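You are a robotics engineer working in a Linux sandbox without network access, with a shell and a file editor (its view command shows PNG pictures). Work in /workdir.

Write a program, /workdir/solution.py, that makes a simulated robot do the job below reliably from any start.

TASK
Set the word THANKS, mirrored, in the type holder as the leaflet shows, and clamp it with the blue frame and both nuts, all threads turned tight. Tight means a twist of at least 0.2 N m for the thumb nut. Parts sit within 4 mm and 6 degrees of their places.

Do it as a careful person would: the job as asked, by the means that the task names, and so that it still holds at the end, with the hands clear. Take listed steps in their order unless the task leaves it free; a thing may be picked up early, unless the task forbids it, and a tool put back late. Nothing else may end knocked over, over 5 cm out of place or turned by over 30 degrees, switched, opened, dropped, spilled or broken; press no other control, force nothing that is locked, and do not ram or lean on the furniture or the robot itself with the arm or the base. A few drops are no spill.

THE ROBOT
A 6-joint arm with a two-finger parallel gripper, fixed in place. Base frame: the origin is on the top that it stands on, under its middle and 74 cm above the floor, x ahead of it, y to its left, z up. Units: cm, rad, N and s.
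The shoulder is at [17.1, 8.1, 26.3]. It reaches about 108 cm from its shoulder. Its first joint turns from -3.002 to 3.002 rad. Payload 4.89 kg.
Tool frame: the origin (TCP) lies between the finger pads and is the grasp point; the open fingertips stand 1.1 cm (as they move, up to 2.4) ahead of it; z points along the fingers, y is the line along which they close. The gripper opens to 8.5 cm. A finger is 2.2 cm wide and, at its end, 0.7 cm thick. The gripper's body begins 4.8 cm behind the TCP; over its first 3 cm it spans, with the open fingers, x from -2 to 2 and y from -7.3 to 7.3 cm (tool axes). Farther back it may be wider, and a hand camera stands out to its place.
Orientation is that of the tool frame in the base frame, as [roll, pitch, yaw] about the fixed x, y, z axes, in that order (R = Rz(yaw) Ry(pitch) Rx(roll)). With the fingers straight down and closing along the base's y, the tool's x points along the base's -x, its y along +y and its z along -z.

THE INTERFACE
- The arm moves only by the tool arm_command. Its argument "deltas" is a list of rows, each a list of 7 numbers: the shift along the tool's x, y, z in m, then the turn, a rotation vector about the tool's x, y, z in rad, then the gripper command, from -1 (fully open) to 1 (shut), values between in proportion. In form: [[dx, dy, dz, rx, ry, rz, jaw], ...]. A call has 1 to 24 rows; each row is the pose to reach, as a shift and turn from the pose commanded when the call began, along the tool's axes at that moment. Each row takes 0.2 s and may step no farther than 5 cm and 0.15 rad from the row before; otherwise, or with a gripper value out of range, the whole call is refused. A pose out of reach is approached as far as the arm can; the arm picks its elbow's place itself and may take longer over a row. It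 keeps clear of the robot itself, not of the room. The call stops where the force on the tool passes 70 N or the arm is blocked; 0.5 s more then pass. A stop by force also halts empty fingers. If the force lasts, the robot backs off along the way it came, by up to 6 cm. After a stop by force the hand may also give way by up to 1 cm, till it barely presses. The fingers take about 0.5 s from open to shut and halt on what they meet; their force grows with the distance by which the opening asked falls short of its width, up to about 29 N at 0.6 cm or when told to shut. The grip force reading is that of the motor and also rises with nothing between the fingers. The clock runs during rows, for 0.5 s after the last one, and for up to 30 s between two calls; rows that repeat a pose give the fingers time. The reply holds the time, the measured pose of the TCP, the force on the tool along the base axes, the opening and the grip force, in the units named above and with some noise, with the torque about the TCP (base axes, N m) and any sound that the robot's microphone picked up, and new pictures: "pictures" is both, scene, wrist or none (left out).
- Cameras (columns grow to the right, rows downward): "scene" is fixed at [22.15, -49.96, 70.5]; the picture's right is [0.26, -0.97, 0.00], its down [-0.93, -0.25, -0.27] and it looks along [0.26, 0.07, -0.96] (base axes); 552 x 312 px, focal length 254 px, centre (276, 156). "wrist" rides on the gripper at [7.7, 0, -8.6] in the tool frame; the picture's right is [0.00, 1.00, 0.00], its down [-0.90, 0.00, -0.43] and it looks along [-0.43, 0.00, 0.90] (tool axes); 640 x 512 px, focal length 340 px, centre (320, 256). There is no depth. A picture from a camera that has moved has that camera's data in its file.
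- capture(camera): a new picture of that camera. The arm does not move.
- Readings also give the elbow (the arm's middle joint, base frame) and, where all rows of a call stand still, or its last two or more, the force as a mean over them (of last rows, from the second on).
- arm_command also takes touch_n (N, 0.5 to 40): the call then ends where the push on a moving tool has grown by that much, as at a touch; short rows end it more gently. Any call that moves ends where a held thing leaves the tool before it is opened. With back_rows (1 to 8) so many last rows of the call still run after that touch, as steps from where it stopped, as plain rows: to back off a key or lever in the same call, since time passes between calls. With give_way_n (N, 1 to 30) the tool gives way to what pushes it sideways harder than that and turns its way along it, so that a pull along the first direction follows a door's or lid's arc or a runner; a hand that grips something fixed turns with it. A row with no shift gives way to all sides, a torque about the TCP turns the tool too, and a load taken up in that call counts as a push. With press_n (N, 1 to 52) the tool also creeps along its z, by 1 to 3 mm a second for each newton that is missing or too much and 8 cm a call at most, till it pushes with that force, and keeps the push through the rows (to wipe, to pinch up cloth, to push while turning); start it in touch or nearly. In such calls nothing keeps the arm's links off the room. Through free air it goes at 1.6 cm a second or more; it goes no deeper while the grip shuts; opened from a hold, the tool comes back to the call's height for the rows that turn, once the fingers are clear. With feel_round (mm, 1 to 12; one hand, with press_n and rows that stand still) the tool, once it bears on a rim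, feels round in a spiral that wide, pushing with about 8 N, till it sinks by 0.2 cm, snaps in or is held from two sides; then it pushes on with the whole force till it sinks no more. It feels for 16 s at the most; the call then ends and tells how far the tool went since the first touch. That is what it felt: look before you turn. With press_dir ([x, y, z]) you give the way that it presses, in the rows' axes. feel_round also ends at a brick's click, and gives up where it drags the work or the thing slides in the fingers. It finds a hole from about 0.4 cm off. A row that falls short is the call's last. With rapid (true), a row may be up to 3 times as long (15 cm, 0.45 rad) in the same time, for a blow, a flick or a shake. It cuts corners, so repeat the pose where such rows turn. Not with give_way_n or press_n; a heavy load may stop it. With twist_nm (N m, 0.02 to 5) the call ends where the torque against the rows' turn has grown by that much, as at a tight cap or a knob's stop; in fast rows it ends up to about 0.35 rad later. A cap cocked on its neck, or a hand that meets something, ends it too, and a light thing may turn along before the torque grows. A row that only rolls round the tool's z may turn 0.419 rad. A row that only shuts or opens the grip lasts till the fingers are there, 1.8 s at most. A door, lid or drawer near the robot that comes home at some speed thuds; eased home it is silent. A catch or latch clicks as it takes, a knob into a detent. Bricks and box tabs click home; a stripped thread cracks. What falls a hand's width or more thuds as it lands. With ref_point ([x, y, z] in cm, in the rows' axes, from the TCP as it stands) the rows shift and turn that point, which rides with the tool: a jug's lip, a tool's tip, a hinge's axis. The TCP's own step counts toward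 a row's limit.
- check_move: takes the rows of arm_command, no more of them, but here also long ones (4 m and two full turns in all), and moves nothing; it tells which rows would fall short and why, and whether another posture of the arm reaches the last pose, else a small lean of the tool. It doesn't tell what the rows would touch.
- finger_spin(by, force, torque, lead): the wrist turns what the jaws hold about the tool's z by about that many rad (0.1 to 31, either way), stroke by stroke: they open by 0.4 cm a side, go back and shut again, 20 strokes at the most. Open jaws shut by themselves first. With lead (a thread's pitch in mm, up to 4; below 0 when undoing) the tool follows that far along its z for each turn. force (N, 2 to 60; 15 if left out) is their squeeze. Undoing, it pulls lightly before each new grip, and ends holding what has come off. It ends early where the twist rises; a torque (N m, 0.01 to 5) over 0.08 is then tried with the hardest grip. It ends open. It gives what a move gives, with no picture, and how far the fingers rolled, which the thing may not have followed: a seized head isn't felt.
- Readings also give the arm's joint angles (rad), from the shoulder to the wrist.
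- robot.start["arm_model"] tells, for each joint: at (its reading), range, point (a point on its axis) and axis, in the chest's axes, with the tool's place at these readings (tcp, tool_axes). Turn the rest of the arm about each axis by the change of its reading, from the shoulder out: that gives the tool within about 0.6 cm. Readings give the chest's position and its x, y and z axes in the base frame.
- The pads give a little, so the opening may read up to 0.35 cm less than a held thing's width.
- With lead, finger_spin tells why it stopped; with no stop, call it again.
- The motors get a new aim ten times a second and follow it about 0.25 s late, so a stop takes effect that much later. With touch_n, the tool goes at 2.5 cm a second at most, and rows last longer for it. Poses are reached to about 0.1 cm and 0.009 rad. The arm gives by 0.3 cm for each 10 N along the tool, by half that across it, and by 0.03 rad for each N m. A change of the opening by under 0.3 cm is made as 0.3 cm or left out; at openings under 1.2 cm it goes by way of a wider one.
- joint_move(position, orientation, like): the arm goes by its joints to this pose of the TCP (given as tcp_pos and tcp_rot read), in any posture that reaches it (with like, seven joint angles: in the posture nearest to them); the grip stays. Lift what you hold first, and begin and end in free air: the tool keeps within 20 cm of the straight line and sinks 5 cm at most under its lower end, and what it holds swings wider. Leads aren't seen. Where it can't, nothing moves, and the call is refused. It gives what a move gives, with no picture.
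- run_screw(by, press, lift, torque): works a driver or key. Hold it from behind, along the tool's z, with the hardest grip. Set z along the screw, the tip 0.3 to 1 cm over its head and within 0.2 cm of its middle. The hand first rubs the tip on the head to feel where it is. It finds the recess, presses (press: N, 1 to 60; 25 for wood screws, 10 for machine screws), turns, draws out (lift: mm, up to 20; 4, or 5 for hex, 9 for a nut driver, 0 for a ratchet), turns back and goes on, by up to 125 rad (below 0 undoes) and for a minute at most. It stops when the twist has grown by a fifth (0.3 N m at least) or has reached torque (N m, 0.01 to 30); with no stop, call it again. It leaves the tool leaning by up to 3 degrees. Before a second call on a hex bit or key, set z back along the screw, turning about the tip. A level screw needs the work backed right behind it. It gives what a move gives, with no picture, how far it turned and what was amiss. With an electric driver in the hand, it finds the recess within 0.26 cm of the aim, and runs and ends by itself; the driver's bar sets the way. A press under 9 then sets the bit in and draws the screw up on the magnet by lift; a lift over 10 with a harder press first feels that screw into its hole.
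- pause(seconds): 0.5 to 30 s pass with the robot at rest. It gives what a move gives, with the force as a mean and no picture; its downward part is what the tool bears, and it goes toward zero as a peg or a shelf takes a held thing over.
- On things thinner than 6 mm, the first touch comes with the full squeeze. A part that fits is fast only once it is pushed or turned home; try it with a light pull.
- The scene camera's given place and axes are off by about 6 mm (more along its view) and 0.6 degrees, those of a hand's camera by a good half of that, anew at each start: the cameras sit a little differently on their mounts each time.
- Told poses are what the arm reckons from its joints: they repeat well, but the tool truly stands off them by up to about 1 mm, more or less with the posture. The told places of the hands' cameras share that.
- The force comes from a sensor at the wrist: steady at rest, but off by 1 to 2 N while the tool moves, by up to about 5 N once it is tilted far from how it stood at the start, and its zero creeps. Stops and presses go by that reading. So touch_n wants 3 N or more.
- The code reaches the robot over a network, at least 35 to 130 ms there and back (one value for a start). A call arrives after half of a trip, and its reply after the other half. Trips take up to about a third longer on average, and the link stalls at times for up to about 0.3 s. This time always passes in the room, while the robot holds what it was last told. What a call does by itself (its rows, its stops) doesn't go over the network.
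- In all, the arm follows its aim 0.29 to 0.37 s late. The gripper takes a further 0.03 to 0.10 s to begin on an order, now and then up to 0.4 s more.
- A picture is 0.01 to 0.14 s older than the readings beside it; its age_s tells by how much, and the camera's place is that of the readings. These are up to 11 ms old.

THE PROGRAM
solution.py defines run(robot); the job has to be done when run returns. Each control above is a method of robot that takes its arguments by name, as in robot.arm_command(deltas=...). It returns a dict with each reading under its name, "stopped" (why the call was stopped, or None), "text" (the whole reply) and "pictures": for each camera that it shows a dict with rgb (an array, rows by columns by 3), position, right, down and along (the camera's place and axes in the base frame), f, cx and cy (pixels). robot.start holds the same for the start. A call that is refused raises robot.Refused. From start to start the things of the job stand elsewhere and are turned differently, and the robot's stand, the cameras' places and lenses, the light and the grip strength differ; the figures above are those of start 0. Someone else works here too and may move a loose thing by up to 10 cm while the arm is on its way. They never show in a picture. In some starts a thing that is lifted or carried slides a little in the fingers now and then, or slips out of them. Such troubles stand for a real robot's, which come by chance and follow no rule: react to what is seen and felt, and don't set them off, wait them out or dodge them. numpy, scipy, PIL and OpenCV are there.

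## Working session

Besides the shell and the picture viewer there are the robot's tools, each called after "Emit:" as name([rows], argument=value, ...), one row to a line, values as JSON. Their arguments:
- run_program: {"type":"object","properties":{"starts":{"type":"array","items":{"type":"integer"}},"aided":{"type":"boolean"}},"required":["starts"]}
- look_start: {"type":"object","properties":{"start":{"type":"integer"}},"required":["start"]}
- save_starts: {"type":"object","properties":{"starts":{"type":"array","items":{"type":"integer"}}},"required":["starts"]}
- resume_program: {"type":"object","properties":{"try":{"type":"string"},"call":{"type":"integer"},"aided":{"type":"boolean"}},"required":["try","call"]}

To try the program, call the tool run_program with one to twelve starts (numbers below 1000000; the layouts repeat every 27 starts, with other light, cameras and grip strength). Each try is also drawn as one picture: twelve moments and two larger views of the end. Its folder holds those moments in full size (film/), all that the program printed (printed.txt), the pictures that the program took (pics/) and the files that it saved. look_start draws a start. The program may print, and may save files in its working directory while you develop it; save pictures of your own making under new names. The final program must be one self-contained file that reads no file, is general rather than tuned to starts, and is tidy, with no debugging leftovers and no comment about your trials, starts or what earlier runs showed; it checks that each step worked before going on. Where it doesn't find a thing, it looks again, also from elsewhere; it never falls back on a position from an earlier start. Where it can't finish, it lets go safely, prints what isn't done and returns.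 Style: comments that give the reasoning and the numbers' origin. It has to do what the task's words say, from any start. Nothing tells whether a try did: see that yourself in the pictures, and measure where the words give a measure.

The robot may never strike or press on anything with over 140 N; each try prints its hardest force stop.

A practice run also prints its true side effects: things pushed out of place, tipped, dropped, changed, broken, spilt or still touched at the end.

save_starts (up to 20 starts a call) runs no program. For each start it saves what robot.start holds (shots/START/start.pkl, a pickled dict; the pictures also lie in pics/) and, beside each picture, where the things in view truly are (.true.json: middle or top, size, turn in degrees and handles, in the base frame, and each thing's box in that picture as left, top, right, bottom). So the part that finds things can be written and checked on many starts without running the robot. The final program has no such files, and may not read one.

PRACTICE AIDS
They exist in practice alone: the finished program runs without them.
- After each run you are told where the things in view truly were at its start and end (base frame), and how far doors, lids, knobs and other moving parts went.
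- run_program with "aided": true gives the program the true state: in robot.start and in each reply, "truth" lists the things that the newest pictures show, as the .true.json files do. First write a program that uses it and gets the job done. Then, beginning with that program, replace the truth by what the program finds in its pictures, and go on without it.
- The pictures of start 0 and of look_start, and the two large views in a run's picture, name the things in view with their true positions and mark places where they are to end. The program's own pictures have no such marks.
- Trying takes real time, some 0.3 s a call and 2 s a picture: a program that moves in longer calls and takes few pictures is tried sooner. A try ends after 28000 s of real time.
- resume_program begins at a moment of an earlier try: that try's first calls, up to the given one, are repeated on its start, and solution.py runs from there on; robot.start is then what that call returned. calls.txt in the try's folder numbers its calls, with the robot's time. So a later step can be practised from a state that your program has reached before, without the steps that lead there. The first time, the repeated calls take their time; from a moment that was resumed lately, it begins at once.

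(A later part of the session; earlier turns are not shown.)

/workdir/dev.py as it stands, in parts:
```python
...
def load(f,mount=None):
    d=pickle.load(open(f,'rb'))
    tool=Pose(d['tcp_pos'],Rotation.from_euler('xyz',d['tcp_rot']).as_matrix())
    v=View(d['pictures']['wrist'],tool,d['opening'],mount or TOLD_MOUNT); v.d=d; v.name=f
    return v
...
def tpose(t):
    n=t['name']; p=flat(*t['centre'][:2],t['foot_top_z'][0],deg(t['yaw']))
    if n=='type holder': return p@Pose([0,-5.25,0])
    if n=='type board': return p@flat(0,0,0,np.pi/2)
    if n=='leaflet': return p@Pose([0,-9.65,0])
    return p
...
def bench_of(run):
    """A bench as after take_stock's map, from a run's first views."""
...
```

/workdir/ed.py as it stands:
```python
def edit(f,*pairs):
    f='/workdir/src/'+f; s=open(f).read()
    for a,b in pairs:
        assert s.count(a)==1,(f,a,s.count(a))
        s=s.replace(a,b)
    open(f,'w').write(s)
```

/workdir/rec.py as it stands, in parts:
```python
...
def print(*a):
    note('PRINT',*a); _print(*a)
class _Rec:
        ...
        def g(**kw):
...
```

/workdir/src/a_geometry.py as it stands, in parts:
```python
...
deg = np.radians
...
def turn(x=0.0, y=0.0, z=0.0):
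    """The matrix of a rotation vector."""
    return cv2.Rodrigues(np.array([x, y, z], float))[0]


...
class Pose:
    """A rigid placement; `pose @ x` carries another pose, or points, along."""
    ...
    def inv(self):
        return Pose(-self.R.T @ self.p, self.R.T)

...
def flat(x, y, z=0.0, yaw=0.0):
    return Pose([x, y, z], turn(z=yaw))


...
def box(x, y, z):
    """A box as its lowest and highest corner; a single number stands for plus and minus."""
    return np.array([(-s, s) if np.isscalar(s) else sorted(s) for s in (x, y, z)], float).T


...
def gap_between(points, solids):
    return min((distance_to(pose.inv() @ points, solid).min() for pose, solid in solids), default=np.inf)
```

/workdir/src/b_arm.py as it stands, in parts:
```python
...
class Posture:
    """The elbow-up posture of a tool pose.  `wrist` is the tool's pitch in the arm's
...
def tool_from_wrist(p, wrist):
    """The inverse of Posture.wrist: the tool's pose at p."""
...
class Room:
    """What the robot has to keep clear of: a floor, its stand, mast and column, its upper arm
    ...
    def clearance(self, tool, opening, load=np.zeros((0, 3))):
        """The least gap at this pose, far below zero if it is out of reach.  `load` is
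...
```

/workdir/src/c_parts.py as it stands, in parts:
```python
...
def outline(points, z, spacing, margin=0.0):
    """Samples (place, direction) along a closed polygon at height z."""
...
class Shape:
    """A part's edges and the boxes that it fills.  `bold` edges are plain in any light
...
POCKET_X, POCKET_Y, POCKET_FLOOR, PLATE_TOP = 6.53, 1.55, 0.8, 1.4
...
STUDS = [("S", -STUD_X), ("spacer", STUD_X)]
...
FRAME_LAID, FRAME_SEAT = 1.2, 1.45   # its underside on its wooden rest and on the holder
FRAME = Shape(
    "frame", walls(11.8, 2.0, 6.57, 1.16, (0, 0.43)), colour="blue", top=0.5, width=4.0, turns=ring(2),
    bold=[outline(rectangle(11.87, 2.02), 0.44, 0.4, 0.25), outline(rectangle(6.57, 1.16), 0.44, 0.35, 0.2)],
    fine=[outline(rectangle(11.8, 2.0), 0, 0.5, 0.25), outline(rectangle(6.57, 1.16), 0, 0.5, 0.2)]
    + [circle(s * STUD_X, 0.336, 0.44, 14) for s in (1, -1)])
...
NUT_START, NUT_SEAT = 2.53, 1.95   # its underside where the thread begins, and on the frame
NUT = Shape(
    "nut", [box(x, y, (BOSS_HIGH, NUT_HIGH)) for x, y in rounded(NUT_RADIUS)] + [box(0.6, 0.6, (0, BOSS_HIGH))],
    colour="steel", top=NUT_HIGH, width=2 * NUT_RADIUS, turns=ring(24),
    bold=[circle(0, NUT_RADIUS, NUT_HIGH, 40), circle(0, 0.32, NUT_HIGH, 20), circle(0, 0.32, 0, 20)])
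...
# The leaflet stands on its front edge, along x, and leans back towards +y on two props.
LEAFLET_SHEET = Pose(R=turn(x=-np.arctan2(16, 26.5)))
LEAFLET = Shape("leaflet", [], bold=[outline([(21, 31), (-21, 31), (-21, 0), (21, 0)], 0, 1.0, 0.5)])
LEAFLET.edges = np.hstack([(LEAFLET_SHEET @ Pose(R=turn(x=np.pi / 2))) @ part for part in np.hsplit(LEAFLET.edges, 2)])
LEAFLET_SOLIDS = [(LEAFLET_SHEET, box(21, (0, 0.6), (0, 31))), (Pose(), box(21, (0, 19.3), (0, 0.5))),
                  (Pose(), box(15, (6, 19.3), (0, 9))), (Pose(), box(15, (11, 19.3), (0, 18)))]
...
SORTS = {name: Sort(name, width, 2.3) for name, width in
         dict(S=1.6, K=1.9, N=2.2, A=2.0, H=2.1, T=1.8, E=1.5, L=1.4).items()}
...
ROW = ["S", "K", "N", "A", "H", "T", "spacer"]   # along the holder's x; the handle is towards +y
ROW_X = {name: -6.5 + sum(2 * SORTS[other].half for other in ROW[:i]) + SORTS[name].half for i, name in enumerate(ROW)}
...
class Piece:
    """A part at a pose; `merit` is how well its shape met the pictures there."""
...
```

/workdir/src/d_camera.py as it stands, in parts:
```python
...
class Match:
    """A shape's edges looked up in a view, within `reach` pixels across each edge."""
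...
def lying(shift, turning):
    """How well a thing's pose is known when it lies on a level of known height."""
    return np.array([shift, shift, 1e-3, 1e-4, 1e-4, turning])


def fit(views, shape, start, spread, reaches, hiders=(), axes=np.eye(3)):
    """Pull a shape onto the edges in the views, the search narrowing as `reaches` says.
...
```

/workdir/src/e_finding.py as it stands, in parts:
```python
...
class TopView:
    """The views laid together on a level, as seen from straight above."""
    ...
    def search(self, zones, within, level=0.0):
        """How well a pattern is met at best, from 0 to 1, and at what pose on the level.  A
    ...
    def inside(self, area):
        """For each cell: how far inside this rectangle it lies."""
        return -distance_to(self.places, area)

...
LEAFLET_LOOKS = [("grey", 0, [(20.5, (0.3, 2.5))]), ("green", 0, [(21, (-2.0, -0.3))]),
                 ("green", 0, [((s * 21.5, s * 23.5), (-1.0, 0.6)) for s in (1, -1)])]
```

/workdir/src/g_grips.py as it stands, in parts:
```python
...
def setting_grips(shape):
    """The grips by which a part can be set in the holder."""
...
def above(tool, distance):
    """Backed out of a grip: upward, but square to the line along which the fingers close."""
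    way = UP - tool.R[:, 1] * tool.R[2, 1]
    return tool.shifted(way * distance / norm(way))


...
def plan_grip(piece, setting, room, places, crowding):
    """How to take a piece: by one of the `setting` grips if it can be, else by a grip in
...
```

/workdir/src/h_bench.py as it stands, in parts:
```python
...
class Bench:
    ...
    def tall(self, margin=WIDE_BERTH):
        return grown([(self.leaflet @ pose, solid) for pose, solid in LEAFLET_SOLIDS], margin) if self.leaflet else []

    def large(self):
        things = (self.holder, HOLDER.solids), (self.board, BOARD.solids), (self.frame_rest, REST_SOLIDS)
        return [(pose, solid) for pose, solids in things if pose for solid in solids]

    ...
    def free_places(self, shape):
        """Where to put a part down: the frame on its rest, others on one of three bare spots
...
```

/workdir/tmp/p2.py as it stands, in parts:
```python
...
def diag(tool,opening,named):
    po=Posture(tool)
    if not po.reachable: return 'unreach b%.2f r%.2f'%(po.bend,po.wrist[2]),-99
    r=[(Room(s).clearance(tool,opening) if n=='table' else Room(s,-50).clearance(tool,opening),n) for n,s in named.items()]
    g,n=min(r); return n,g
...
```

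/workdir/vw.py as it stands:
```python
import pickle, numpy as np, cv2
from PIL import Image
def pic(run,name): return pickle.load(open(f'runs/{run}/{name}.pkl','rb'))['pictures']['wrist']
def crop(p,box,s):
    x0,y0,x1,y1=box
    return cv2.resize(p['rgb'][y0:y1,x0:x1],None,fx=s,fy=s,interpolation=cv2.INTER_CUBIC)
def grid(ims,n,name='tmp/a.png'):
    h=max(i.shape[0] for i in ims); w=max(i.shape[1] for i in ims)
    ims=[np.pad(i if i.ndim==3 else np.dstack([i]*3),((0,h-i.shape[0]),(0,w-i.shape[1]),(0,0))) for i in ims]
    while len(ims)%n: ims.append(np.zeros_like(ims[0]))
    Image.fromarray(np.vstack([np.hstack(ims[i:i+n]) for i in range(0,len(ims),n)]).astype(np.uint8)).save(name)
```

View /workdir/tmp/a.png

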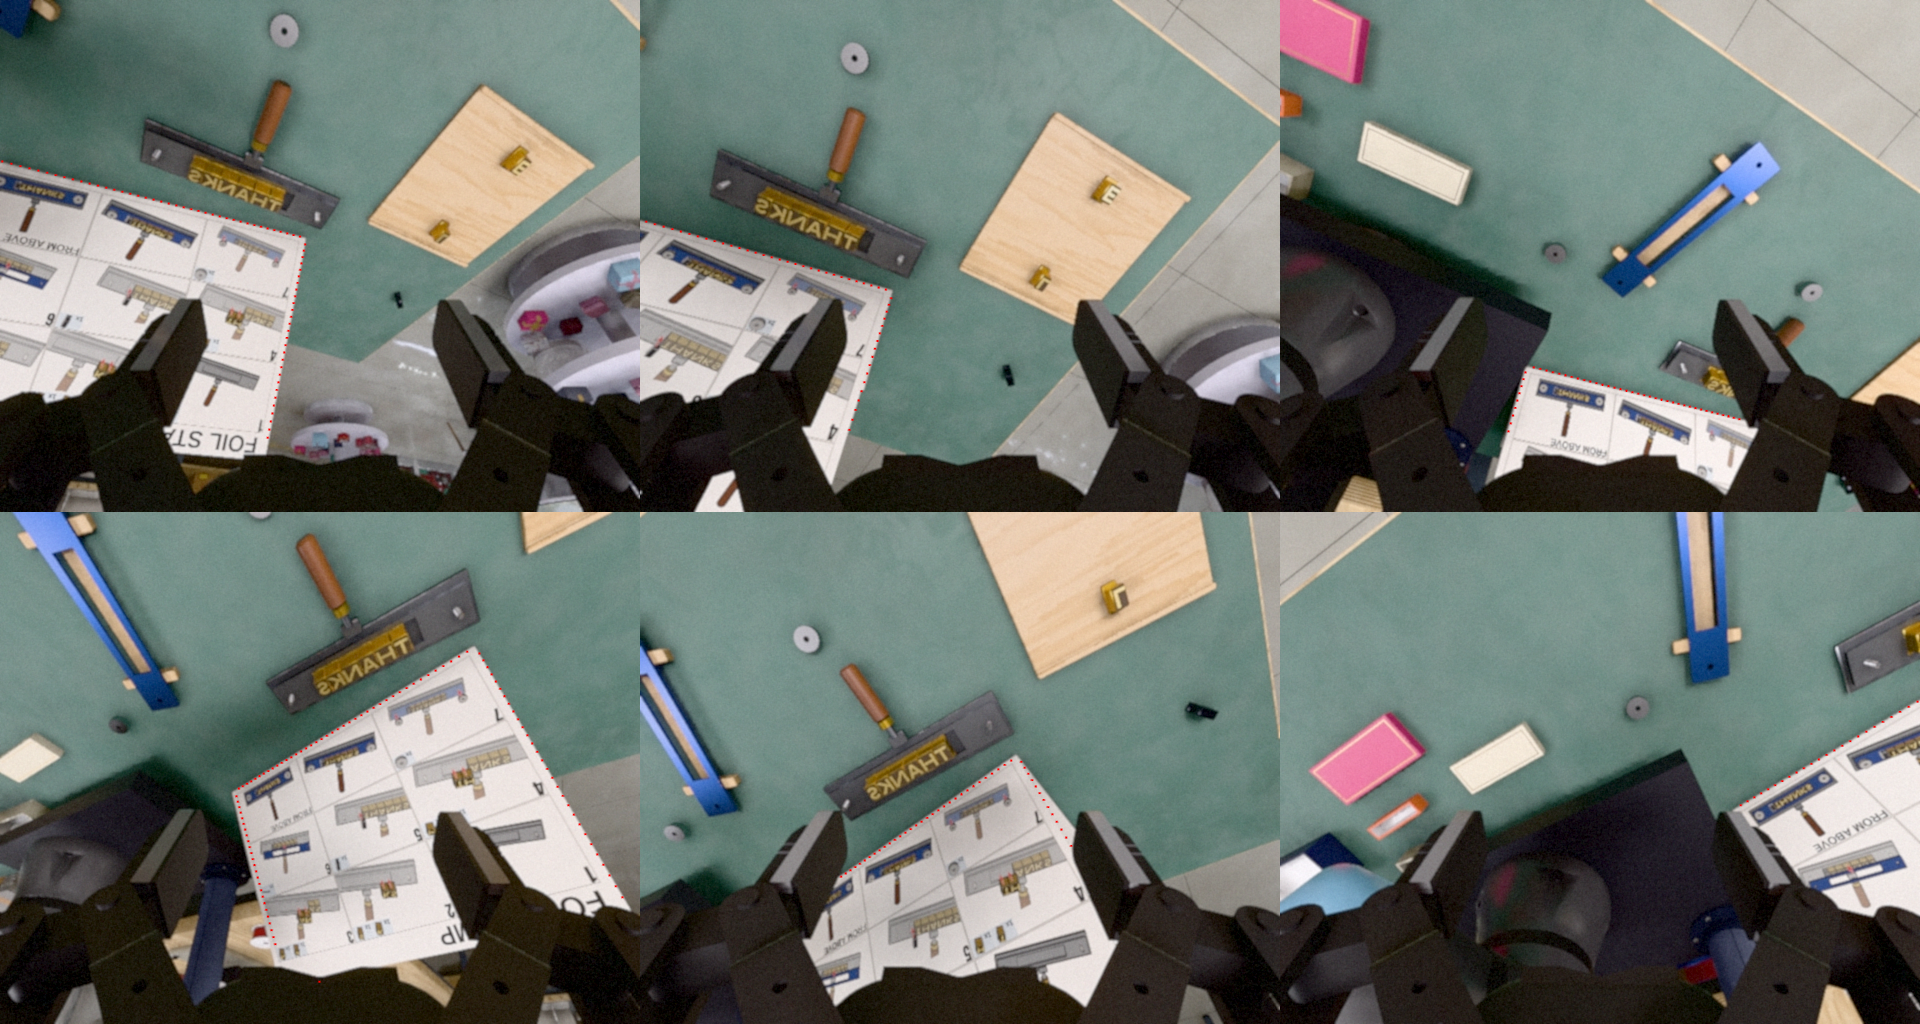

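```bash
cd /workdir && ls runs; cat > tmp/h11.py <<'EOF'
import sys,re,json; sys.path.insert(0,'/workdir')
from dev import *
def mk(kind,pts):
    S=Shape("leaflet", [], **{kind:[outline(pts, 0, 1.0, 0.5)]})
    S.edges = np.hstack([(LEAFLET_SHEET @ Pose(R=turn(x=np.pi / 2))) @ part for part in np.hsplit(S.edges, 2)])
    return S
pts=[(21, 31), (-21, 31), (-21, 0), (21, 0)]
B=mk('bright',pts)
k,n=int(sys.argv[1]),int(sys.argv[2])
runs=[f.split('/')[1] for f in sorted(glob.glob('runs/0[23][0-9]_*/notes.txt')) if f.split('/')[1][:3] in('024','027','031')]
for run in runs[k::n]:
    try: b=bench_of(run)
    except Exception as e: continue
    s=int(run.split('start')[1]); T=None
    if s<40:
        for f in glob.glob(f'shots/{s}/**/*scene*.true.json',recursive=True):
            d=json.load(open(f)); d=d if isinstance(d,list) else d.get('things',d)
            for t in d:
                if t['name']=='leaflet': T=tpose(t)
    top=TopView(b.views)
    score,guess=top.search(LEAFLET_LOOKS,top.inside(b.table)>5,0)
    res=[fit(b.views,sh,guess,lying(sp,0.1),r) for sh,sp,r in((LEAFLET,1.5,(12,8,6,4,3)),(B,1.5,(12,8,6,4,3)),(B,1.5,(28,20,12,8,6,4,3)),(LEAFLET,1.5,(28,20,12,8,6,4,3)))]
    ref=T or res[2][0]
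    print(run,'T' if T else '-','guess',(ref.inv()@guess).p[:2].round(1),*['%s %.2f |'%((ref.inv()@p).p[:2].round(1),m) for p,m in res],flush=True)
EOF
(python3 tmp/h11.py 0 2 > tmp/o0.txt & python3 tmp/h11.py 1 2 > tmp/o1.txt; wait); sort tmp/o0.txt tmp/o1.txt
```

```text
008_start10
008_start11
008_start13
008_start14
008_start17
008_start18
008_start2
008_start22
008_start23
008_start26
008_start5
008_start9
020_start0
021_start5
022_start12
022_start13
022_start14
022_start16
022_start17
022_start18
022_start26
022_start9
023_start15
023_start19
023_start20
023_start21
023_start25
023_start6
023_start7
023_start8
024_start15
024_start19
024_start20
024_start21
024_start25
024_start6
024_start7
024_start8
025_start100
025_start101
025_start102
025_start103
025_start104
025_start105
025_start106
025_start107
025_start108
025_start109
025_start110
025_start111
026_start20
026_start25
026_start9
027_start1
027_start15
027_start19
027_start20
027_start21
027_start25
027_start3
027_start4
028_start20
029_start20
030_start112
030_start113
030_start114
030_start115
030_start116
030_start117
030_start118
030_start119
030_start120
030_start121
030_start122
030_start123
031_start124
031_start125
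031_start126
031_start127
031_start128
031_start129
031_start130
031_start131
031_start132
031_start133
031_start134
031_start135
024_start15 T guess [-0.8  0.3] [-0.1  0.5] 0.64 | [-0.1  0.5] 0.56 | [-0.1  0.5] 0.56 | [-0.1  0.5] 0.64 |
024_start19 T guess [1.  0.1] [0.5 0.4] 0.58 | [0.5 0.4] 0.48 | [0.5 0.4] 0.48 | [0.5 0.4] 0.58 |
024_start20 T guess [-0.8  0. ] [-0.3  0.4] 0.47 | [-0.4  0.4] 0.45 | [-0.4  0.4] 0.45 | [0.4 0.5] 0.46 |
024_start21 T guess [-0.5 -0.2] [0.3 0.3] 0.63 | [0.3 0.3] 0.53 | [0.3 0.3] 0.53 | [0.3 0.3] 0.63 |
024_start25 - guess [ 0.3 -0.5] [ 0. -0.] 0.55 | [-0.  0.] 0.45 | [0. 0.] 0.45 | [ 0.9 -0. ] 0.50 |
024_start6 - guess [-0.3 -0.5] [-0.  0.] 0.53 | [-0.  0.] 0.48 | [0. 0.] 0.48 | [-0.  0.] 0.53 |
024_start7 - guess [ 0.3 -0.4] [-0. -0.] 0.74 | [0. 0.] 0.60 | [0. 0.] 0.60 | [-0. -0.] 0.74 |
024_start8 - guess [-0.7 -0.4] [-0.1 -0.1] 0.47 | [ 0. -0.] 0.38 | [0. 0.] 0.38 | [-0.1 -0.1] 0.47 |
027_start1 - guess [ 0.5 -0.3] [-0. -0.] 0.57 | [-0. -0.] 0.54 | [0. 0.] 0.54 | [-0. -0.] 0.57 |
027_start15 T guess [-0.8  0.3] [-0.1  0.5] 0.69 | [-0.1  0.5] 0.59 | [-0.1  0.5] 0.59 | [-0.1  0.5] 0.69 |
027_start19 T guess [1.  0.1] [0.4 0.4] 0.61 | [0.5 0.4] 0.54 | [0.5 0.4] 0.54 | [0.4 0.4] 0.61 |
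027_start20 T guess [-0.4  0. ] [-0.4  0.4] 0.60 | [-0.4  0.4] 0.55 | [-0.4  0.4] 0.55 | [0.5 0.4] 0.57 |
027_start21 T guess [-0.5 -0.2] [0.3 0.4] 0.59 | [0.4 0.4] 0.49 | [0.4 0.4] 0.49 | [0.3 0.4] 0.59 |
027_start25 - guess [ 0.4 -0.5] [ 0. -0.] 0.54 | [-0.  0.] 0.42 | [0. 0.] 0.42 | [0.8 0. ] 0.52 |
027_start3 T guess [ 0.1 -0.2] [0.4 0.3] 0.59 | [0.5 0.4] 0.52 | [0.5 0.4] 0.52 | [0.4 0.3] 0.58 |
027_start4 T guess [0.2 0.2] [-0.2  0.4] 0.63 | [-0.3  0.4] 0.56 | [-0.3  0.4] 0.56 | [-0.2  0.4] 0.63 |
031_start124 - guess [-0.7 -0.3] [ 0. -0.] 0.59 | [-0.  0.] 0.54 | [0. 0.] 0.54 | [ 0. -0.] 0.59 |
031_start125 - guess [-0.9 -0.3] [0. 0.] 0.48 | [-0.  0.] 0.44 | [0. 0.] 0.44 | [0. 0.] 0.48 |
031_start126 - guess [ 0.2 -0.4] [ 0. -0.] 0.56 | [-0. -0.] 0.50 | [0. 0.] 0.50 | [ 0. -0.] 0.56 |
031_start127 - guess [ 1.  -0.3] [-0. -0.] 0.57 | [0.1 0. ] 0.47 | [0. 0.] 0.47 | [-0. -0.] 0.57 |
031_start128 - guess [ 0.4 -0.4] [-0. -0.] 0.63 | [0. 0.] 0.51 | [0. 0.] 0.51 | [-0. -0.] 0.63 |
031_start129 - guess [ 0.1 -0.6] [ 0.1 -0. ] 0.57 | [0. 0.] 0.47 | [0. 0.] 0.47 | [ 0.1 -0. ] 0.57 |
031_start130 - guess [ 0.2 -0.6] [-0. -0.] 0.46 | [ 0. -0.] 0.46 | [0. 0.] 0.46 | [-0. -0.] 0.46 |
031_start131 - guess [ 0.2 -0.2] [0.7 0. ] 0.51 | [ 0. -0.] 0.45 | [0. 0.] 0.44 | [0.7 0. ] 0.51 |
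031_start132 - guess [ 0.2 -0.2] [ 0. -0.] 0.60 | [ 0. -0.] 0.52 | [0. 0.] 0.52 | [ 0. -0.] 0.60 |
031_start133 - guess [-0.6 -0.6] [-0.9 -0. ] 0.55 | [-1.  0.] 0.43 | [0. 0.] 0.41 | [-0.5  0. ] 0.41 |
031_start134 - guess [ 0.2 -0.2] [ 0. -0.] 0.62 | [ 0. -0.] 0.57 | [0. 0.] 0.57 | [ 0. -0.] 0.62 |
031_start135 - guess [ 0.3 -0.4] [ 0. -0.] 0.57 | [0. 0.] 0.52 | [0. 0.] 0.52 | [ 0. -0.] 0.57 |
```

```bash
cd /workdir && cat > tmp/h12.py <<'EOF'
import sys,re,json; sys.path.insert(0,'/workdir')
from dev import *
data=[]
for run in ('024_start15','024_start19','024_start20','024_start21','027_start3','027_start4'):
    b=bench_of(run); s=int(run.split('start')[1])
    for f in glob.glob(f'shots/{s}/**/*scene*.true.json',recursive=True):
        d=json.load(open(f)); d=d if isinstance(d,list) else d.get('things',d)
        for t in d:
            if t['name']=='leaflet': T=tpose(t); tt=t
    for v in b.views: v.colours={}; v.parts={}
    data.append((b.views,T))
print(tt)
def mk(q):
    hw,y0,z0,lean,L=q
    S=Shape("leaflet", [], bright=[outline([(hw,L),(-hw,L),(-hw,0),(hw,0)], 0, 1.0, 0.5)])
    P=Pose([0,y0,z0],turn(x=-lean))@Pose(R=turn(x=np.pi/2))
    S.edges=np.hstack([P@S.edges[:,:3],S.edges[:,3:]@P.R.T]); return S
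q=np.array([21,0,0,np.arctan2(16,26.5),31.])
def resid(q,reach):
    S=mk(q); out=[]
    for V,T in data:
        for v in V:
            m=Match(v,S,T,reach); out.append((m.miss,m.weight))
    return out
def score(q,reach=3):
    r=resid(q,reach); m=np.concatenate([a for a,b in r]); w=np.concatenate([b for a,b in r])
    return (w*np.exp(-(m/1.5)**2)).mean()
from scipy.optimize import minimize
print(score(q))
for z0 in (0,0.2,0.4,0.6):
    print(z0,[round(score([21,y0,z0,q[3],31],4),2) for y0 in (-0.4,-0.2,0,0.2,0.4,0.6)])
best=max(([21,y0,z0,q[3],31] for y0 in(-0.2,0,0.2,0.4) for z0 in (0,0.2,0.4,0.6)),key=score)
r=minimize(lambda x:-score(x),best,method='Nelder-Mead',options=dict(maxfev=150,initial_simplex=np.vstack([best,best+np.diag([0.3,0.2,0.2,0.02,0.5])])))
print(r.x,r.fun)
EOF
python3 tmp/h12.py
```

```text
{'name': 'leaflet', 'centre': [-3.5, -56.0, 13.3], 'size': [42.0, 19.3, 26.5], 'yaw': 89.0, 'tilt': 0, 'foot_top_z': [0.0, 26.5], 'box': [162, 15, 282, 298]}
0.2298076375985948
0 [np.float64(0.25), np.float64(0.21), np.float64(0.23), np.float64(0.39), np.float64(0.5), np.float64(0.41)]
0.2 [np.float64(0.23), np.float64(0.27), np.float64(0.44), np.float64(0.61), np.float64(0.48), np.float64(0.28)]
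0.4 [np.float64(0.29), np.float64(0.46), np.float64(0.71), np.float64(0.56), np.float64(0.28), np.float64(0.18)]
0.6 [np.float64(0.4), np.float64(0.67), np.float64(0.67), np.float64(0.35), np.float64(0.18), np.float64(0.21)]
[ 2.09723900e+01 -2.53631811e-02  5.04590675e-01  5.20160902e-01
  3.16418902e+01] -0.808772016789374
```

```bash
cd /workdir && cat src/b_arm.py | sed -n 1,130p; sed -n 60,157p src/g_grips.py
```

```text
# ---------------------------------------------------------------- the arm

# Link lengths as robot.start["arm_model"] gives them: the first axis at the
# shoulder's height, upper arm, forearm, and the wrist's three offsets.
SHOULDER = np.array([6.0, 0.0, 26.3])
UPPER_ARM, FOREARM, WRIST_SIDE, WRIST_OUT, WRIST_TO_TCP = 42.5, 39.2, 13.4, 10.0, 24.2
ELBOW_RANGE = (0.22, 2.80)   # a little inside the joint's 0.03 to 2.86
ROLL_LIMIT = 3.02            # the last joint ends at 3.05
# The robot's stand and the foot of the mast on it, measured in pictures.
PEDESTAL, MAST = box((-20, 15.3), (-22, 14.5), (0, 10)), np.array([-8.0, -16.7])
# How near the robot lets itself come to its stand and to the axes of its mast, its first
# joint and its upper arm, as check_move tells.
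STAND_MARGIN, MAST_RADIUS, COLUMN_RADIUS, HAND_TO_ARM, WRIST_TO_ARM = 2.0, 3.5, 11.5, 9.5, 8.0
WIDE = 8.5


def fingertip(opening):
    """How far the fingertips stand ahead of the TCP: they swing on a 5.7 cm link,
    from 1.1 cm when open to 2.4 cm when shut."""
    return 2.42 - 5.7 + np.sqrt(5.7 ** 2 - (opening / 2 - 0.63) ** 2)


def arm_axes(base, pitch):
    """Outward and sideways in the arm's plane, and the way of the wrist's middle link."""
    out = np.array([np.cos(base), np.sin(base), 0.0])
    return out, np.array([-out[1], out[0], 0.0]), out * np.cos(pitch) - UP * np.sin(pitch)


class Posture:
    """The elbow-up posture of a tool pose.  `wrist` is the tool's pitch in the arm's
    plane, its lean out of that plane and the last joint's angle."""

    def __init__(self, tool):
        x, z = tool.R[:, 0], tool.R[:, 2]
        self.centre = tool.p - WRIST_TO_TCP * z
        v = self.centre - SHOULDER
        base = heading(v) - np.arcsin(WRIST_SIDE / max(norm(v[:2]), WRIST_SIDE))
        pitch = np.arctan2(-z @ arm_axes(base, 0)[0], -z[2])
        out, self.side, self.link = arm_axes(base, pitch)
        roll = np.arctan2(np.cross(x, self.link) @ z, -self.link @ x)
        self.wrist = np.array([pitch, -np.arcsin(np.clip(z @ self.side, -1, 1)), roll])
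        v = v - WRIST_OUT * self.link
        cos = ((v @ out) ** 2 + v[2] ** 2 - UPPER_ARM ** 2 - FOREARM ** 2) / (2 * UPPER_ARM * FOREARM)
        self.bend = np.arccos(np.clip(cos, -1, 1))
        rise = np.arctan2(v @ out, v[2]) - np.arctan2(
            FOREARM * np.sin(self.bend), UPPER_ARM + FOREARM * np.cos(self.bend))
        self.elbow = SHOULDER + UPPER_ARM * (out * np.sin(rise) + UP * np.cos(rise))
        self.reachable = (ELBOW_RANGE[0] < self.bend < ELBOW_RANGE[1] and abs(roll) < ROLL_LIMIT
                          and abs(self.wrist[1]) < 1.1 and rise > -1.3)


def tool_from_wrist(p, wrist):
    """The inverse of Posture.wrist: the tool's pose at p."""
    pitch, lean, roll = wrist
    v = p - SHOULDER
    base = heading(v) - np.arcsin(np.clip((WRIST_SIDE - WRIST_TO_TCP * np.sin(lean)) / norm(v[:2]), -1, 1))
    _, side, link = arm_axes(base, pitch)
    z = np.cross(side, link) * np.cos(lean) - side * np.sin(lean)
    x = turn(*(z * roll)) @ -link
    return Pose(p, np.column_stack([x, np.cross(z, x), z]))


@functools.lru_cache(None)
def hand_balls(opening):
    """The hand as balls (x, y, z, radius) in the tool frame; sizes from the robot's
    description and from pictures.  The fingers are exact, the rest has some margin."""
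    o, tip = opening / 2, fingertip(opening)
    balls = [(x, s * (o + dy), tip - dz, 0.0) for s in (1, -1) for x in np.linspace(-1.1, 1.1, 5)
             for dy, dz in ((0, 0), (0.7, 0), (0, 0.7), (0.7, 0.7), (0, 1.3), (1.2, 1.3), (1.2, 2.2), (1.2, 3.1))]
    for s in (1, -1):
        balls += [(0, s * (o + 0.8), tip - 5.2, 1.9), (0, s * (4.4 + 0.2 * o), -6.5, 2.3), (0, s * 2, -7, 2.3)]
    balls += [(0, 0, -11.5, 4.2), (0, 0, -15.5, 4.6), (8.3, 0, -10.2, 3.0), (5, 0, -12, 2.5)]
    return np.array(balls)


class Room:
    """What the robot has to keep clear of: a floor, its stand, mast and column, its upper arm
    and the given solids (pairs of pose and box)."""

    def __init__(self, solids, floor=0.0):
        poses, boxes = zip(*grown([(Pose(), PEDESTAL)], STAND_MARGIN), *solids)
        self.places, self.axes = np.array([[pose.p] for pose in poses]), np.array([pose.R for pose in poses])
        self.boxes, self.floor = np.array(boxes).transpose(1, 0, 2)[:, :, None], floor

    def clearance(self, tool, opening, load=np.zeros((0, 3))):
        """The least gap at this pose, far below zero if it is out of reach.  `load` is
        points of a held part, in the tool frame."""
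        posture = Posture(tool)
        if not posture.reachable:
            return -99.0
        hand = hand_balls(round(opening, 1))
        middle = posture.centre - WRIST_OUT * posture.link
        first = middle - WRIST_SIDE * posture.side
        wrist = [posture.centre + d * tool.R[:, 2] for d in (4, 0, -3)]
        wrist += [middle + d * posture.link for d in (5, 0, -2)]
        forearm = [first + d * posture.side for d in (9, 4.5, -2)]
        forearm += [first + t * (posture.elbow - first) for t in np.linspace(0, 1, 9)]
        points = np.vstack([tool @ load, tool @ hand[:, :3], wrist, forearm])
        # The links have a radius of 4 cm; the rest is margin.
        radii = np.r_[np.zeros(len(load)), hand[:, 3], [5.2] * len(wrist), [5.5] * len(forearm)]
        gaps = np.min([distance_to((points - self.places) @ self.axes, self.boxes).min(0), points[:, 2] - self.floor,
                       np.linalg.norm(points[:, :2] - MAST, axis=1) - MAST_RADIUS,
                       distance_to(points - SHOULDER, box(0, 0, (-26, -7))) - COLUMN_RADIUS], axis=0) - radii
        # The upper arm swings in the same plane as the hand.
        upper = SHOULDER + WRIST_SIDE * posture.side + np.outer(np.linspace(0, 0.6, 5), posture.elbow - SHOULDER)
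        apart = (np.linalg.norm(points[:, None] - upper, axis=2).min(1) - radii)[:-len(forearm)]
        return min(gaps.min(), apart[:-len(wrist)].min() - HAND_TO_ARM, apart[-len(wrist):].min() - WRIST_TO_ARM)


def sweep(start, end, step, turn_step=0.13):
    """Poses along the straight line from start to end, one for each row.  The wrist's
    angles change evenly, so the last joint never passes through its stop."""
    w0, w1 = Posture(start).wrist, Posture(end).wrist
    count = max(1, int(np.ceil(norm(end.p - start.p) / step)), int(norm(turn_of(start.R.T @ end.R)) / turn_step))
    while True:
        poses = [tool_from_wrist(start.p + t * (end.p - start.p), w0 + t * (w1 - w0))
                 for t in np.linspace(0, 1, count + 1)]
        worst = max(norm(turn_of(a.R.T @ b.R)) for a, b in zip(poses, poses[1:]))
        if worst <= turn_step or count > 200:
            return poses[1:]
        count = max(count + 1, int(count * worst / turn_step))


def route(start, end, clearance):
    """Poses to go by in straight lines, ending with `end`.  Detours are grown from both
    ends: first lifts, then places drawn by lot.  Empty if there is no way."""
    ends = [(pose, max(0.7 - clearance(pose), 0)) for pose in (start, end)]

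    def free(pose):
        # 0.5 has to be left; near an end that has less, that much less.
def resting_poses(shape):
    """The ways in which a part lies still on the table, upright first."""
    turns = [np.eye(3)]
    if isinstance(shape, Sort):
        turns += [turn(y=deg(90 * s)) for s in (1, -1)] + [turn(x=deg(103 * s)) for s in (1, -1)]
    if shape is NUT:
        turns += [turn(y=deg(90)) @ turn(z=yaw) for yaw in ring(12)]
    points = np.vstack([corners(solid) for solid in shape.solids])
    return [Pose(-UP * (points @ R[2]).min(), R) for R in turns]


def slant(tool):
    """The angle between the fingers and straight down."""
    return np.pi - tool.tilt


def off_table(tool, width):
    """A quick first test: the hand points downward and is clear of the table."""
    if slant(tool) > deg(67):
        return False
    hand = hand_balls(round(width, 1))
    return (hand[:, :3] @ tool.R[2] + tool.p[2] - hand[:, 3]).min() > GAP


def above(tool, distance):
    """Backed out of a grip: upward, but square to the line along which the fingers close."""
    way = UP - tool.R[:, 1] * tool.R[2, 1]
    return tool.shifted(way * distance / norm(way))


def opening_for(tool, width, room):
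    """An opening with which the fingers can get into and out of a grip, or None."""
    if room.clearance(tool, width) > GAP:
        for opening in (width + 1.7, width + 0.9):
            if all(room.clearance(above(tool, d), opening) > GAP for d in (0, LIFT, 0.6, 1.3, 2.2, 3.5)):
                return opening
    return None


Plan = collections.namedtuple("Plan", "grip pose opening stop")


def plan_grip(piece, setting, room, places, crowding):
    """How to take a piece: by one of the `setting` grips if it can be, else by a grip in
    which it is put down at a better `stop`, on one of the free `places`.  The plan's pose
    is the piece's, turned as the grip needs it.  None if there is no way."""
    shape, rests = piece.shape, resting_poses(piece.shape)
    stops = [[place @ rest for place in places] for rest in rests]

    def cost(grip, tool):
        # Middling angles of the last joint leave room to correct the aim.
        return grip.cost + crowding(tool, grip.width) + 0.5 * max(abs(Posture(tool).wrist[2]) - 2.6, 0)

    @functools.lru_cache(None)
    def plan(pose, moves):
        if moves == 0:
            options = [(grip, pose @ flat(0, 0, 0, yaw)) for grip in setting for yaw in shape.turns]
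            for grip, turned in sorted(options, key=lambda o: cost(o[0], o[1] @ o[0].pose)):
                opening = opening_for(turned @ grip.pose, grip.width, room)
                if opening:
                    return Plan(grip, turned, opening, None)
            return None
        way_in = functools.lru_cache(None)(lambda grip: opening_for(pose @ grip.pose, grip.width, room))
        options = []
        for grip in moving_grips(shape):
            tool = pose @ grip.pose
            if off_table(tool, grip.width):
                options += [(cost(grip, tool) + slant(tool) ** 2 + slant(rest @ grip.pose) ** 2, grip, ends)
                            for rest, ends in zip(rests, stops if moves > 1 else stops[:1])
                            if off_table(rest @ grip.pose, grip.width)]
        for _, grip, ends in sorted(options, key=lambda o: o[0]):
            for stop in sorted(ends, key=lambda end: abs(Posture(end @ grip.pose).wrist[2])) if way_in(grip) else ():
                if opening_for(stop @ grip.pose, grip.width, room) and plan(stop, moves - 1):
                    return Plan(grip, pose, way_in(grip), stop)
        return None

    return plan(piece.pose, 0) or plan(piece.pose, 1) or plan(piece.pose, 2) or plan(piece.pose, 3)


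def plan_push(piece, others, table):
    """Start and end of a level stroke with which the shut fingers shove a piece about 2 cm
    away from the `others` and not off the table.  None if there is no way."""
    points, room, itself = piece.pose @ piece.shape.points, Room(others), Room(piece.solids)
    freed = {angle: sum(gap_between(points + turn(z=angle)[:, 0] * d, others) for d in (1, 2))
             for angle in ring(16, piece.pose.yaw)}
    for angle in sorted(freed, key=freed.get, reverse=True)[:6]:
        way, aside, _ = turn(z=angle).T
        if freed[angle] < 0 or distance_to((piece.centre + 2 * way)[:2], table) > -2:
            continue
        # Best is a push that is low and through the middle.
        for point in sorted(points[::2], key=lambda point: abs((point - piece.centre) @ aside) + point[2]):
            for side in (1, -1):
                start = Pose(point - 1.1 * way + UP * (fingertip(0) - 0.3), fingers_down(angle + side * np.pi / 2))
                down = [above(start, d) for d in (0, 0.4, 0.8, 1.4, 2.2, LIFT)]
                stroke = [start.shifted(way * d) for d in (0.8, 1.6, 2.4)]
                if (all(itself.clearance(tool, 0) > GAP for tool in down)
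                        and all(room.clearance(tool, 0) > GAP for tool in down + stroke)):
                    return start, stroke[-1]
```

```bash
cd /workdir && python3 - <<'EOF'
from ed import edit
edit('c_parts.py',('''LEAFLET_SHEET = Pose(R=turn(x=-np.arctan2(16, 26.5)))
LEAFLET = Shape("leaflet", [], bold=[outline([(21, 31), (-21, 31), (-21, 0), (21, 0)], 0, 1.0, 0.5)])
''','''LEAFLET_SHEET = Pose([0, 0, 0.5], turn(x=-deg(30)))
LEAFLET = Shape("leaflet", [], bright=[outline([(21, 29.8), (-21, 29.8), (-21, 0), (21, 0)], 0, 1.0, 0.5)])
'''),('(LEAFLET_SHEET, box(21, (0, 0.6), (0, 31)))','(LEAFLET_SHEET, box(21, (0, 0.6), (0, 30)))'))
EOF
cat > tmp/h13.py <<'EOF'
import sys,re,json; sys.path.insert(0,'/workdir')
from dev import *
OLD=[(Pose([0,0.4,0],turn(x=-np.arctan2(16, 26.5))), box(21, (0, 0.6), (0, 31)))]+LEAFLET_SOLIDS[1:]
for s in range(27):
    T={}
    for f in glob.glob(f'shots/{s}/**/*.true.json',recursive=True):
        d=json.load(open(f)); d=d if isinstance(d,list) else d.get('things',d)
        for t in d: T[t['name']]=t
    if 'leaflet' not in T or 'type holder' not in T: print(s,'?',list(T)); continue
    L,H=tpose(T['leaflet']),tpose(T['type holder'])
    out=[]
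    for S in (OLD,LEAFLET_SOLIDS):
        room=Room([(L@p,b) for p,b in S]); c=[]
        for sh,seat in [(SORTS[n],Pose([ROW_X[n],0,POCKET_FLOOR])) for n in ROW]+[(FRAME,Pose([0,0,FRAME_SEAT]))]+[(NUT,Pose([x,0,NUT_SEAT])) for _,x in STUDS]:
            c.append(max(min(room.clearance(above(H@seat@g.pose,d),g.width) for d in(0,4)) for g in setting_grips(sh)))
        # all rolls at nuts (spinning)
        spin=min(room.clearance(tool_from_wrist(H@[x,0,NUT_SEAT+2.6],[0,0,r]),3.5) for _,x in STUDS for r in np.linspace(-3,3,25))
        out.append((round(min(c),1),round(spin,1)))
    print(s,'gap holder-leaflet %.1f'%-(L.inv()@H).p[1],[tuple(map(float,o)) for o in out])
EOF
python3 tmp/h13.py
```

```text
0 ? ['type holder', 'brass letter s', 'brass letter k', 'brass letter n', 'brass letter a', 'brass letter h', 'brass letter t', 'steel spacer', 'clamp frame', 'thumb nut', 'frame rest']
1 ? ['type holder', 'brass letter s', 'brass letter k', 'brass letter n', 'brass letter a', 'brass letter h', 'brass letter t', 'steel spacer', 'clamp frame', 'thumb nut', 'frame rest', 'nesting box lid']
2 gap holder-leaflet 14.6 [(1.7, 2.2), (1.7, 2.2)]
3 gap holder-leaflet 12.1 [(1.7, 2.2), (1.7, 2.2)]
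4 gap holder-leaflet 30.1 [(1.7, 2.2), (1.7, 2.2)]
5 gap holder-leaflet 23.8 [(1.6, 2.2), (1.6, 2.2)]
6 ? ['type holder', 'brass letter s', 'brass letter k', 'brass letter n', 'brass letter a', 'brass letter h', 'brass letter t', 'steel spacer', 'clamp frame', 'thumb nut', 'frame rest', 'nesting box lid']
7 ? ['type holder', 'brass letter s', 'brass letter k', 'brass letter n', 'brass letter a', 'brass letter h', 'brass letter t', 'steel spacer', 'clamp frame', 'thumb nut', 'frame rest', 'nesting box lid']
8 ? ['type holder', 'brass letter a', 'brass letter h', 'brass letter t', 'clamp frame', 'thumb nut', 'nesting box lid', 'frame rest', 'nesting box']
9 ? ['type holder', 'brass letter s', 'brass letter k', 'brass letter n', 'brass letter a', 'brass letter h', 'brass letter t', 'steel spacer', 'clamp frame', 'thumb nut', 'frame rest', 'nesting box lid']
10 ? ['type holder', 'brass letter s', 'brass letter k', 'brass letter n', 'brass letter a', 'brass letter h', 'brass letter t', 'steel spacer', 'clamp frame', 'thumb nut']
11 ? ['type holder', 'brass letter s', 'brass letter k', 'brass letter n', 'brass letter a', 'brass letter h', 'brass letter t', 'clamp frame', 'thumb nut', 'frame rest', 'nesting box lid']
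12 gap holder-leaflet 23.5 [(1.7, 2.2), (1.7, 2.2)]
13 ? ['type holder', 'brass letter s', 'brass letter k', 'brass letter n', 'brass letter a', 'brass letter h', 'brass letter t', 'steel spacer', 'clamp frame', 'thumb nut', 'frame rest', 'nesting box lid']
14 ? ['type holder', 'brass letter s', 'brass letter k', 'brass letter n', 'brass letter a', 'brass letter h', 'brass letter t', 'steel spacer', 'clamp frame', 'thumb nut', 'nesting box lid', 'frame rest', 'nesting box']
15 gap holder-leaflet 29.0 [(1.7, 2.2), (1.7, 2.2)]
16 ? ['type holder', 'brass letter s', 'brass letter k', 'brass letter n', 'brass letter a', 'brass letter h', 'steel spacer', 'clamp frame', 'thumb nut', 'frame rest']
17 gap holder-leaflet 7.1 [(1.7, 2.0), (1.7, 1.9)]
18 gap holder-leaflet 20.1 [(1.7, 2.2), (1.7, 2.2)]
19 gap holder-leaflet 19.2 [(1.7, 2.2), (1.7, 2.2)]
20 gap holder-leaflet 22.5 [(1.7, 2.2), (1.7, 2.2)]
21 gap holder-leaflet 21.1 [(1.7, 2.2), (1.7, 2.2)]
22 ? ['type holder', 'brass letter s', 'brass letter k', 'brass letter n', 'brass letter a', 'brass letter h', 'brass letter t', 'steel spacer', 'clamp frame', 'thumb nut', 'frame rest', 'nesting box lid']
23 gap holder-leaflet 19.6 [(1.7, 2.2), (1.7, 2.2)]
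24 gap holder-leaflet 21.4 [(1.6, 2.2), (1.6, 2.2)]
25 ? ['type holder', 'brass letter s', 'brass letter k', 'brass letter n', 'brass letter a', 'brass letter h', 'brass letter t', 'steel spacer', 'clamp frame', 'thumb nut', 'frame rest', 'nesting box lid']
26 gap holder-leaflet 18.6 [(1.7, 2.2), (1.7, 2.2)]
```

```bash
cd /workdir && cat > tmp/h13.py <<'EOF'
import sys,re,json; sys.path.insert(0,'/workdir')
from dev import *
k,n=int(sys.argv[1]),int(sys.argv[2])
runs=['025_start%d'%s for s in range(109,112)]+['030_start%d'%s for s in range(112,124)]+['031_start%d'%s for s in range(124,136)]
for run in runs[k::n]:
    b=bench_of(run); L,H=b.leaflet,b.holder
    met=fit(b.views,LEAFLET,L,lying(0.01,1e-4),(2,))[1]
    room=Room(b.tall(0),-20); c=[]
    for sh,seat in [(SORTS[n],Pose([ROW_X[n],0,POCKET_FLOOR])) for n in ROW]+[(FRAME,Pose([0,0,FRAME_SEAT]))]+[(NUT,Pose([x,0,NUT_SEAT])) for _,x in STUDS]:
        c.append(max(min(room.clearance(above(H@seat@g.pose,d),g.width) for d in(0,4)) for g in setting_grips(sh)))
    spin=min(room.clearance(tool_from_wrist(H@[x,0,NUT_SEAT+2.6],[0,0,r]),3.5) for _,x in STUDS for r in np.linspace(-3,3,25))
    P={}
    for l in open(f'runs/{run}/notes.txt'):
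        m=re.search(r'examined (steel|brass) (\S+) (\w+)@\((\S+?),(\S+?),(\S+) y(\S+) t0\) m(\S+)',l)
        if m and float(m[8])>0.59 and m[3] not in('E','L','letter'):
            key=m[3] if m[3]!='nut' else ('nut',round(float(m[4])/3),round(float(m[5])/3))
            P.setdefault(key,Piece(NUT if m[3]=='nut' else SORTS[m[3]],flat(float(m[4]),float(m[5]),float(m[6]),deg(float(m[7])))))
    near=[]
    for pc in list(P.values())+b.loose:
        d=gap_between(pc.pose@pc.shape.points,b.tall(0))
        if d<9:
            r=[]
            for mg in (1.3,0.8,0.5,0.1):
                pl=plan_grip(pc,setting_grips(pc.shape),Room(b.tall(mg)+b.large()),b.free_places(pc.shape),b.crowding)
                r.append('-' if not pl else 'm' if pl.stop else 'D')
            near.append((pc.name,round(float(d),1),''.join(r)))
    print(int(run.split('start')[1])%27,run,'met %.2f gap %.1f seat %.1f spin %.1f'%(met,-(L.inv()@H).p[1],min(c),spin),near,flush=True)
EOF
(python3 tmp/h13.py 0 2 > tmp/o0.txt & python3 tmp/h13.py 1 2 > tmp/o1.txt; wait); sort -n tmp/o0.txt tmp/o1.txt
```

```text
0 031_start135 met 0.85 gap 16.9 seat 2.6 spin 2.4 [('spacer', 2.8, 'mmmD')]
1 025_start109 met 0.82 gap 18.5 seat 8.5 spin 9.8 []
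2 025_start110 met 0.80 gap 14.7 seat 6.1 spin 5.9 [('T', 2.0, '--mm')]
3 025_start111 met 0.59 gap 12.1 seat 2.5 spin 2.5 [('T', 3.3, 'mmmm'), ('H', 7.2, 'mmmm')]
4 030_start112 met 0.83 gap 29.9 seat 7.4 spin 8.5 [('K', 2.3, 'mmmm'), ('frame', 5.4, 'DDDD')]
5 030_start113 met 0.86 gap 23.9 seat 8.6 spin 9.8 []
6 030_start114 met 0.83 gap 23.2 seat 7.2 spin 7.8 [('frame', 3.2, 'DDDD')]
7 030_start115 met 0.80 gap 26.1 seat 8.0 spin 7.7 [('T', 3.0, 'mmmm'), ('H', 8.0, 'DDDD'), ('nut', 3.4, 'DDDD')]
8 030_start116 met 0.83 gap 22.0 seat 5.4 spin 5.2 []
9 030_start117 met 0.84 gap 20.1 seat 7.4 spin 7.9 []
10 030_start118 met 0.74 gap 18.1 seat 9.2 spin 9.2 []
11 030_start119 met 0.68 gap 16.7 seat 6.8 spin 7.5 [('K', 7.0, 'DDDD'), ('frame', 2.6, 'DDDD')]
12 030_start120 met 0.83 gap 23.6 seat 10.0 spin 11.3 [('N', 4.1, 'mmmm'), ('spacer', 6.7, 'DDDD'), ('frame', 6.1, 'DDDD')]
13 030_start121 met 0.78 gap 17.8 seat 3.9 spin -0.3 [('N', 4.8, 'mmmm')]
14 030_start122 met 0.85 gap 20.2 seat 4.1 spin 3.8 []
15 030_start123 met 0.80 gap 29.1 seat 10.1 spin 11.5 [('H', 6.7, 'mmmm'), ('spacer', 6.9, 'mmmm')]
16 031_start124 met 0.80 gap 19.8 seat 3.6 spin 3.4 []
17 031_start125 met 0.85 gap 7.1 seat 2.0 spin 1.9 []
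18 031_start126 met 0.78 gap 20.1 seat 7.2 spin 7.6 []
19 031_start127 met 0.66 gap 19.2 seat 3.0 spin 3.4 []
20 031_start128 met 0.83 gap 22.5 seat 9.3 spin 10.7 []
21 031_start129 met 0.86 gap 21.0 seat 7.7 spin 8.7 []
22 031_start130 met 0.80 gap 20.3 seat 8.9 spin 7.0 [('N', 7.4, 'DDDD')]
23 031_start131 met 0.86 gap 19.7 seat 9.2 spin 10.5 [('nut', 9.0, 'mmmm')]
24 031_start132 met 0.84 gap 21.4 seat 7.4 spin 7.2 [('frame', 7.3, 'DDDD')]
25 031_start133 met 0.85 gap 21.7 seat 5.7 spin 5.5 [('K', 6.6, 'DDDD'), ('nut', 5.5, 'DDDD')]
26 031_start134 met 0.83 gap 18.6 seat 2.8 spin 2.8 [('spacer', 6.9, 'DDDD'), ('frame', 6.7, 'DDDD')]
```

```bash
cd /workdir && cat > tmp/h14.py <<'EOF'
import sys,re,json; sys.path.insert(0,'/workdir')
from dev import *
for run in ['030_start121','031_start125']:
    b=bench_of(run); L,H=b.leaflet,b.holder; room=Room(b.tall(0),-20)
    print(H.p,np.degrees(H.yaw),L.p,np.degrees(L.yaw))
    for _,x in STUDS:
        print(x,[round(float(room.clearance(tool_from_wrist(H@[x,0,NUT_SEAT+2.6],[0,0,r]),3.5)),1) for r in np.arange(-3,3.1,0.5)], [round(float(Posture(H@Pose([x,0,NUT_SEAT])@g.pose).wrist[2]),1) for g in setting_grips(NUT)[:5]])
EOF
python3 tmp/h14.py; grep -n "def spin" -A16 src/b_arm.py; grep "finger_spin" -B1 -A1 runs/030_start121/calls.txt | cut -c1-200 | head -20; grep spin runs/030_start121/notes.txt
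```

```text
[ 3.17374372e+01 -2.96793390e+01 -1.22607229e-03] 179.59663564190902 [ 1.30517969e+01 -5.03095037e+01  3.42841920e-05] 87.5094078890647
-10.45 [13.5, 13.5, 13.5, 13.5, 13.5, 13.5, 13.5, 13.5, 13.5, 13.5, 13.5, 13.5, 13.5] [-2.5, -1.8, 3.0, -1.0, 2.2]
10.45 [2.9, 0.7, -0.1, 1.8, 0.2, -0.3, 1.4, 1.3, -0.2, 1.2, 3.5, 3.8, 3.8] [-3.1, -2.3, 2.4, -1.5, 1.6]
[ 1.26846887e+01 -5.34674741e+01  5.82841125e-05] -87.48873121185125 [ 3.85328312e+00 -4.42853239e+01  3.21914287e-05] 100.1930384674796
-10.45 [2.0, 2.0, 2.0, 2.0, 2.0, 2.0, 2.0, 2.0, 2.0, 2.0, 2.0, 2.0, 2.0] [1.4, 2.1, 0.6, 2.9, -0.2]
10.45 [3.1, 3.1, 2.1, 2.3, 3.1, 3.1, 3.1, 3.1, 3.1, 3.1, 3.1, 3.1, 3.1] [1.4, 2.2, 0.6, 3.0, -0.1]
220:    def spin(self, angle, twist, pitch):
221-        """Run a nut along its thread; the fingers are left open."""
222-        self.reply = self.robot.finger_spin(by=angle, torque=twist, lead=pitch)
223-        self.jaw = 1 - 2 * self.opening / WIDE
224-
225-
453 970.4 s arm_command
454 1036.9 s finger_spin
455 1098.9 s finger_spin
456 1123.2 s finger_spin
457 1124.9 s arm_command
--
516 1246.5 s arm_command
517 1307.6 s finger_spin
518 1368.5 s finger_spin
519 1404.0 s finger_spin
520 1405.8 s arm_command
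454 spin [42.19 -29.62 5.16] xes: [[1.0, 0.0, 0.0], [0.0, 1.0, 0.0], [0.0, 0.0, 1.0]]; fingers rolled: 20.944; strokes: 7
455 spin [42.17 -29.57 4.77] xes: [[1.0, 0.0, 0.0], [0.0, 1.0, 0.0], [0.0, 0.0, 1.0]]; fingers rolled: 15.708; strokes: 6
456 spin [42.17 -29.52 4.70] gers rolled: 2.251; strokes: 3; stopped: the twist at the wrist rose to the torque asked for
517 spin [21.35 -29.36 5.12] xes: [[1.0, 0.0, 0.0], [0.0, 1.0, 0.0], [0.0, 0.0, 1.0]]; fingers rolled: 15.882; strokes: 6
518 spin [21.34 -29.25 4.82] xes: [[1.0, 0.0, 0.0], [0.0, 1.0, 0.0], [0.0, 0.0, 1.0]]; fingers rolled: 15.708; strokes: 6
519 spin [21.40 -29.11 4.74] gers rolled: 4.311; strokes: 4; stopped: the twist at the wrist rose to the torque asked for
```

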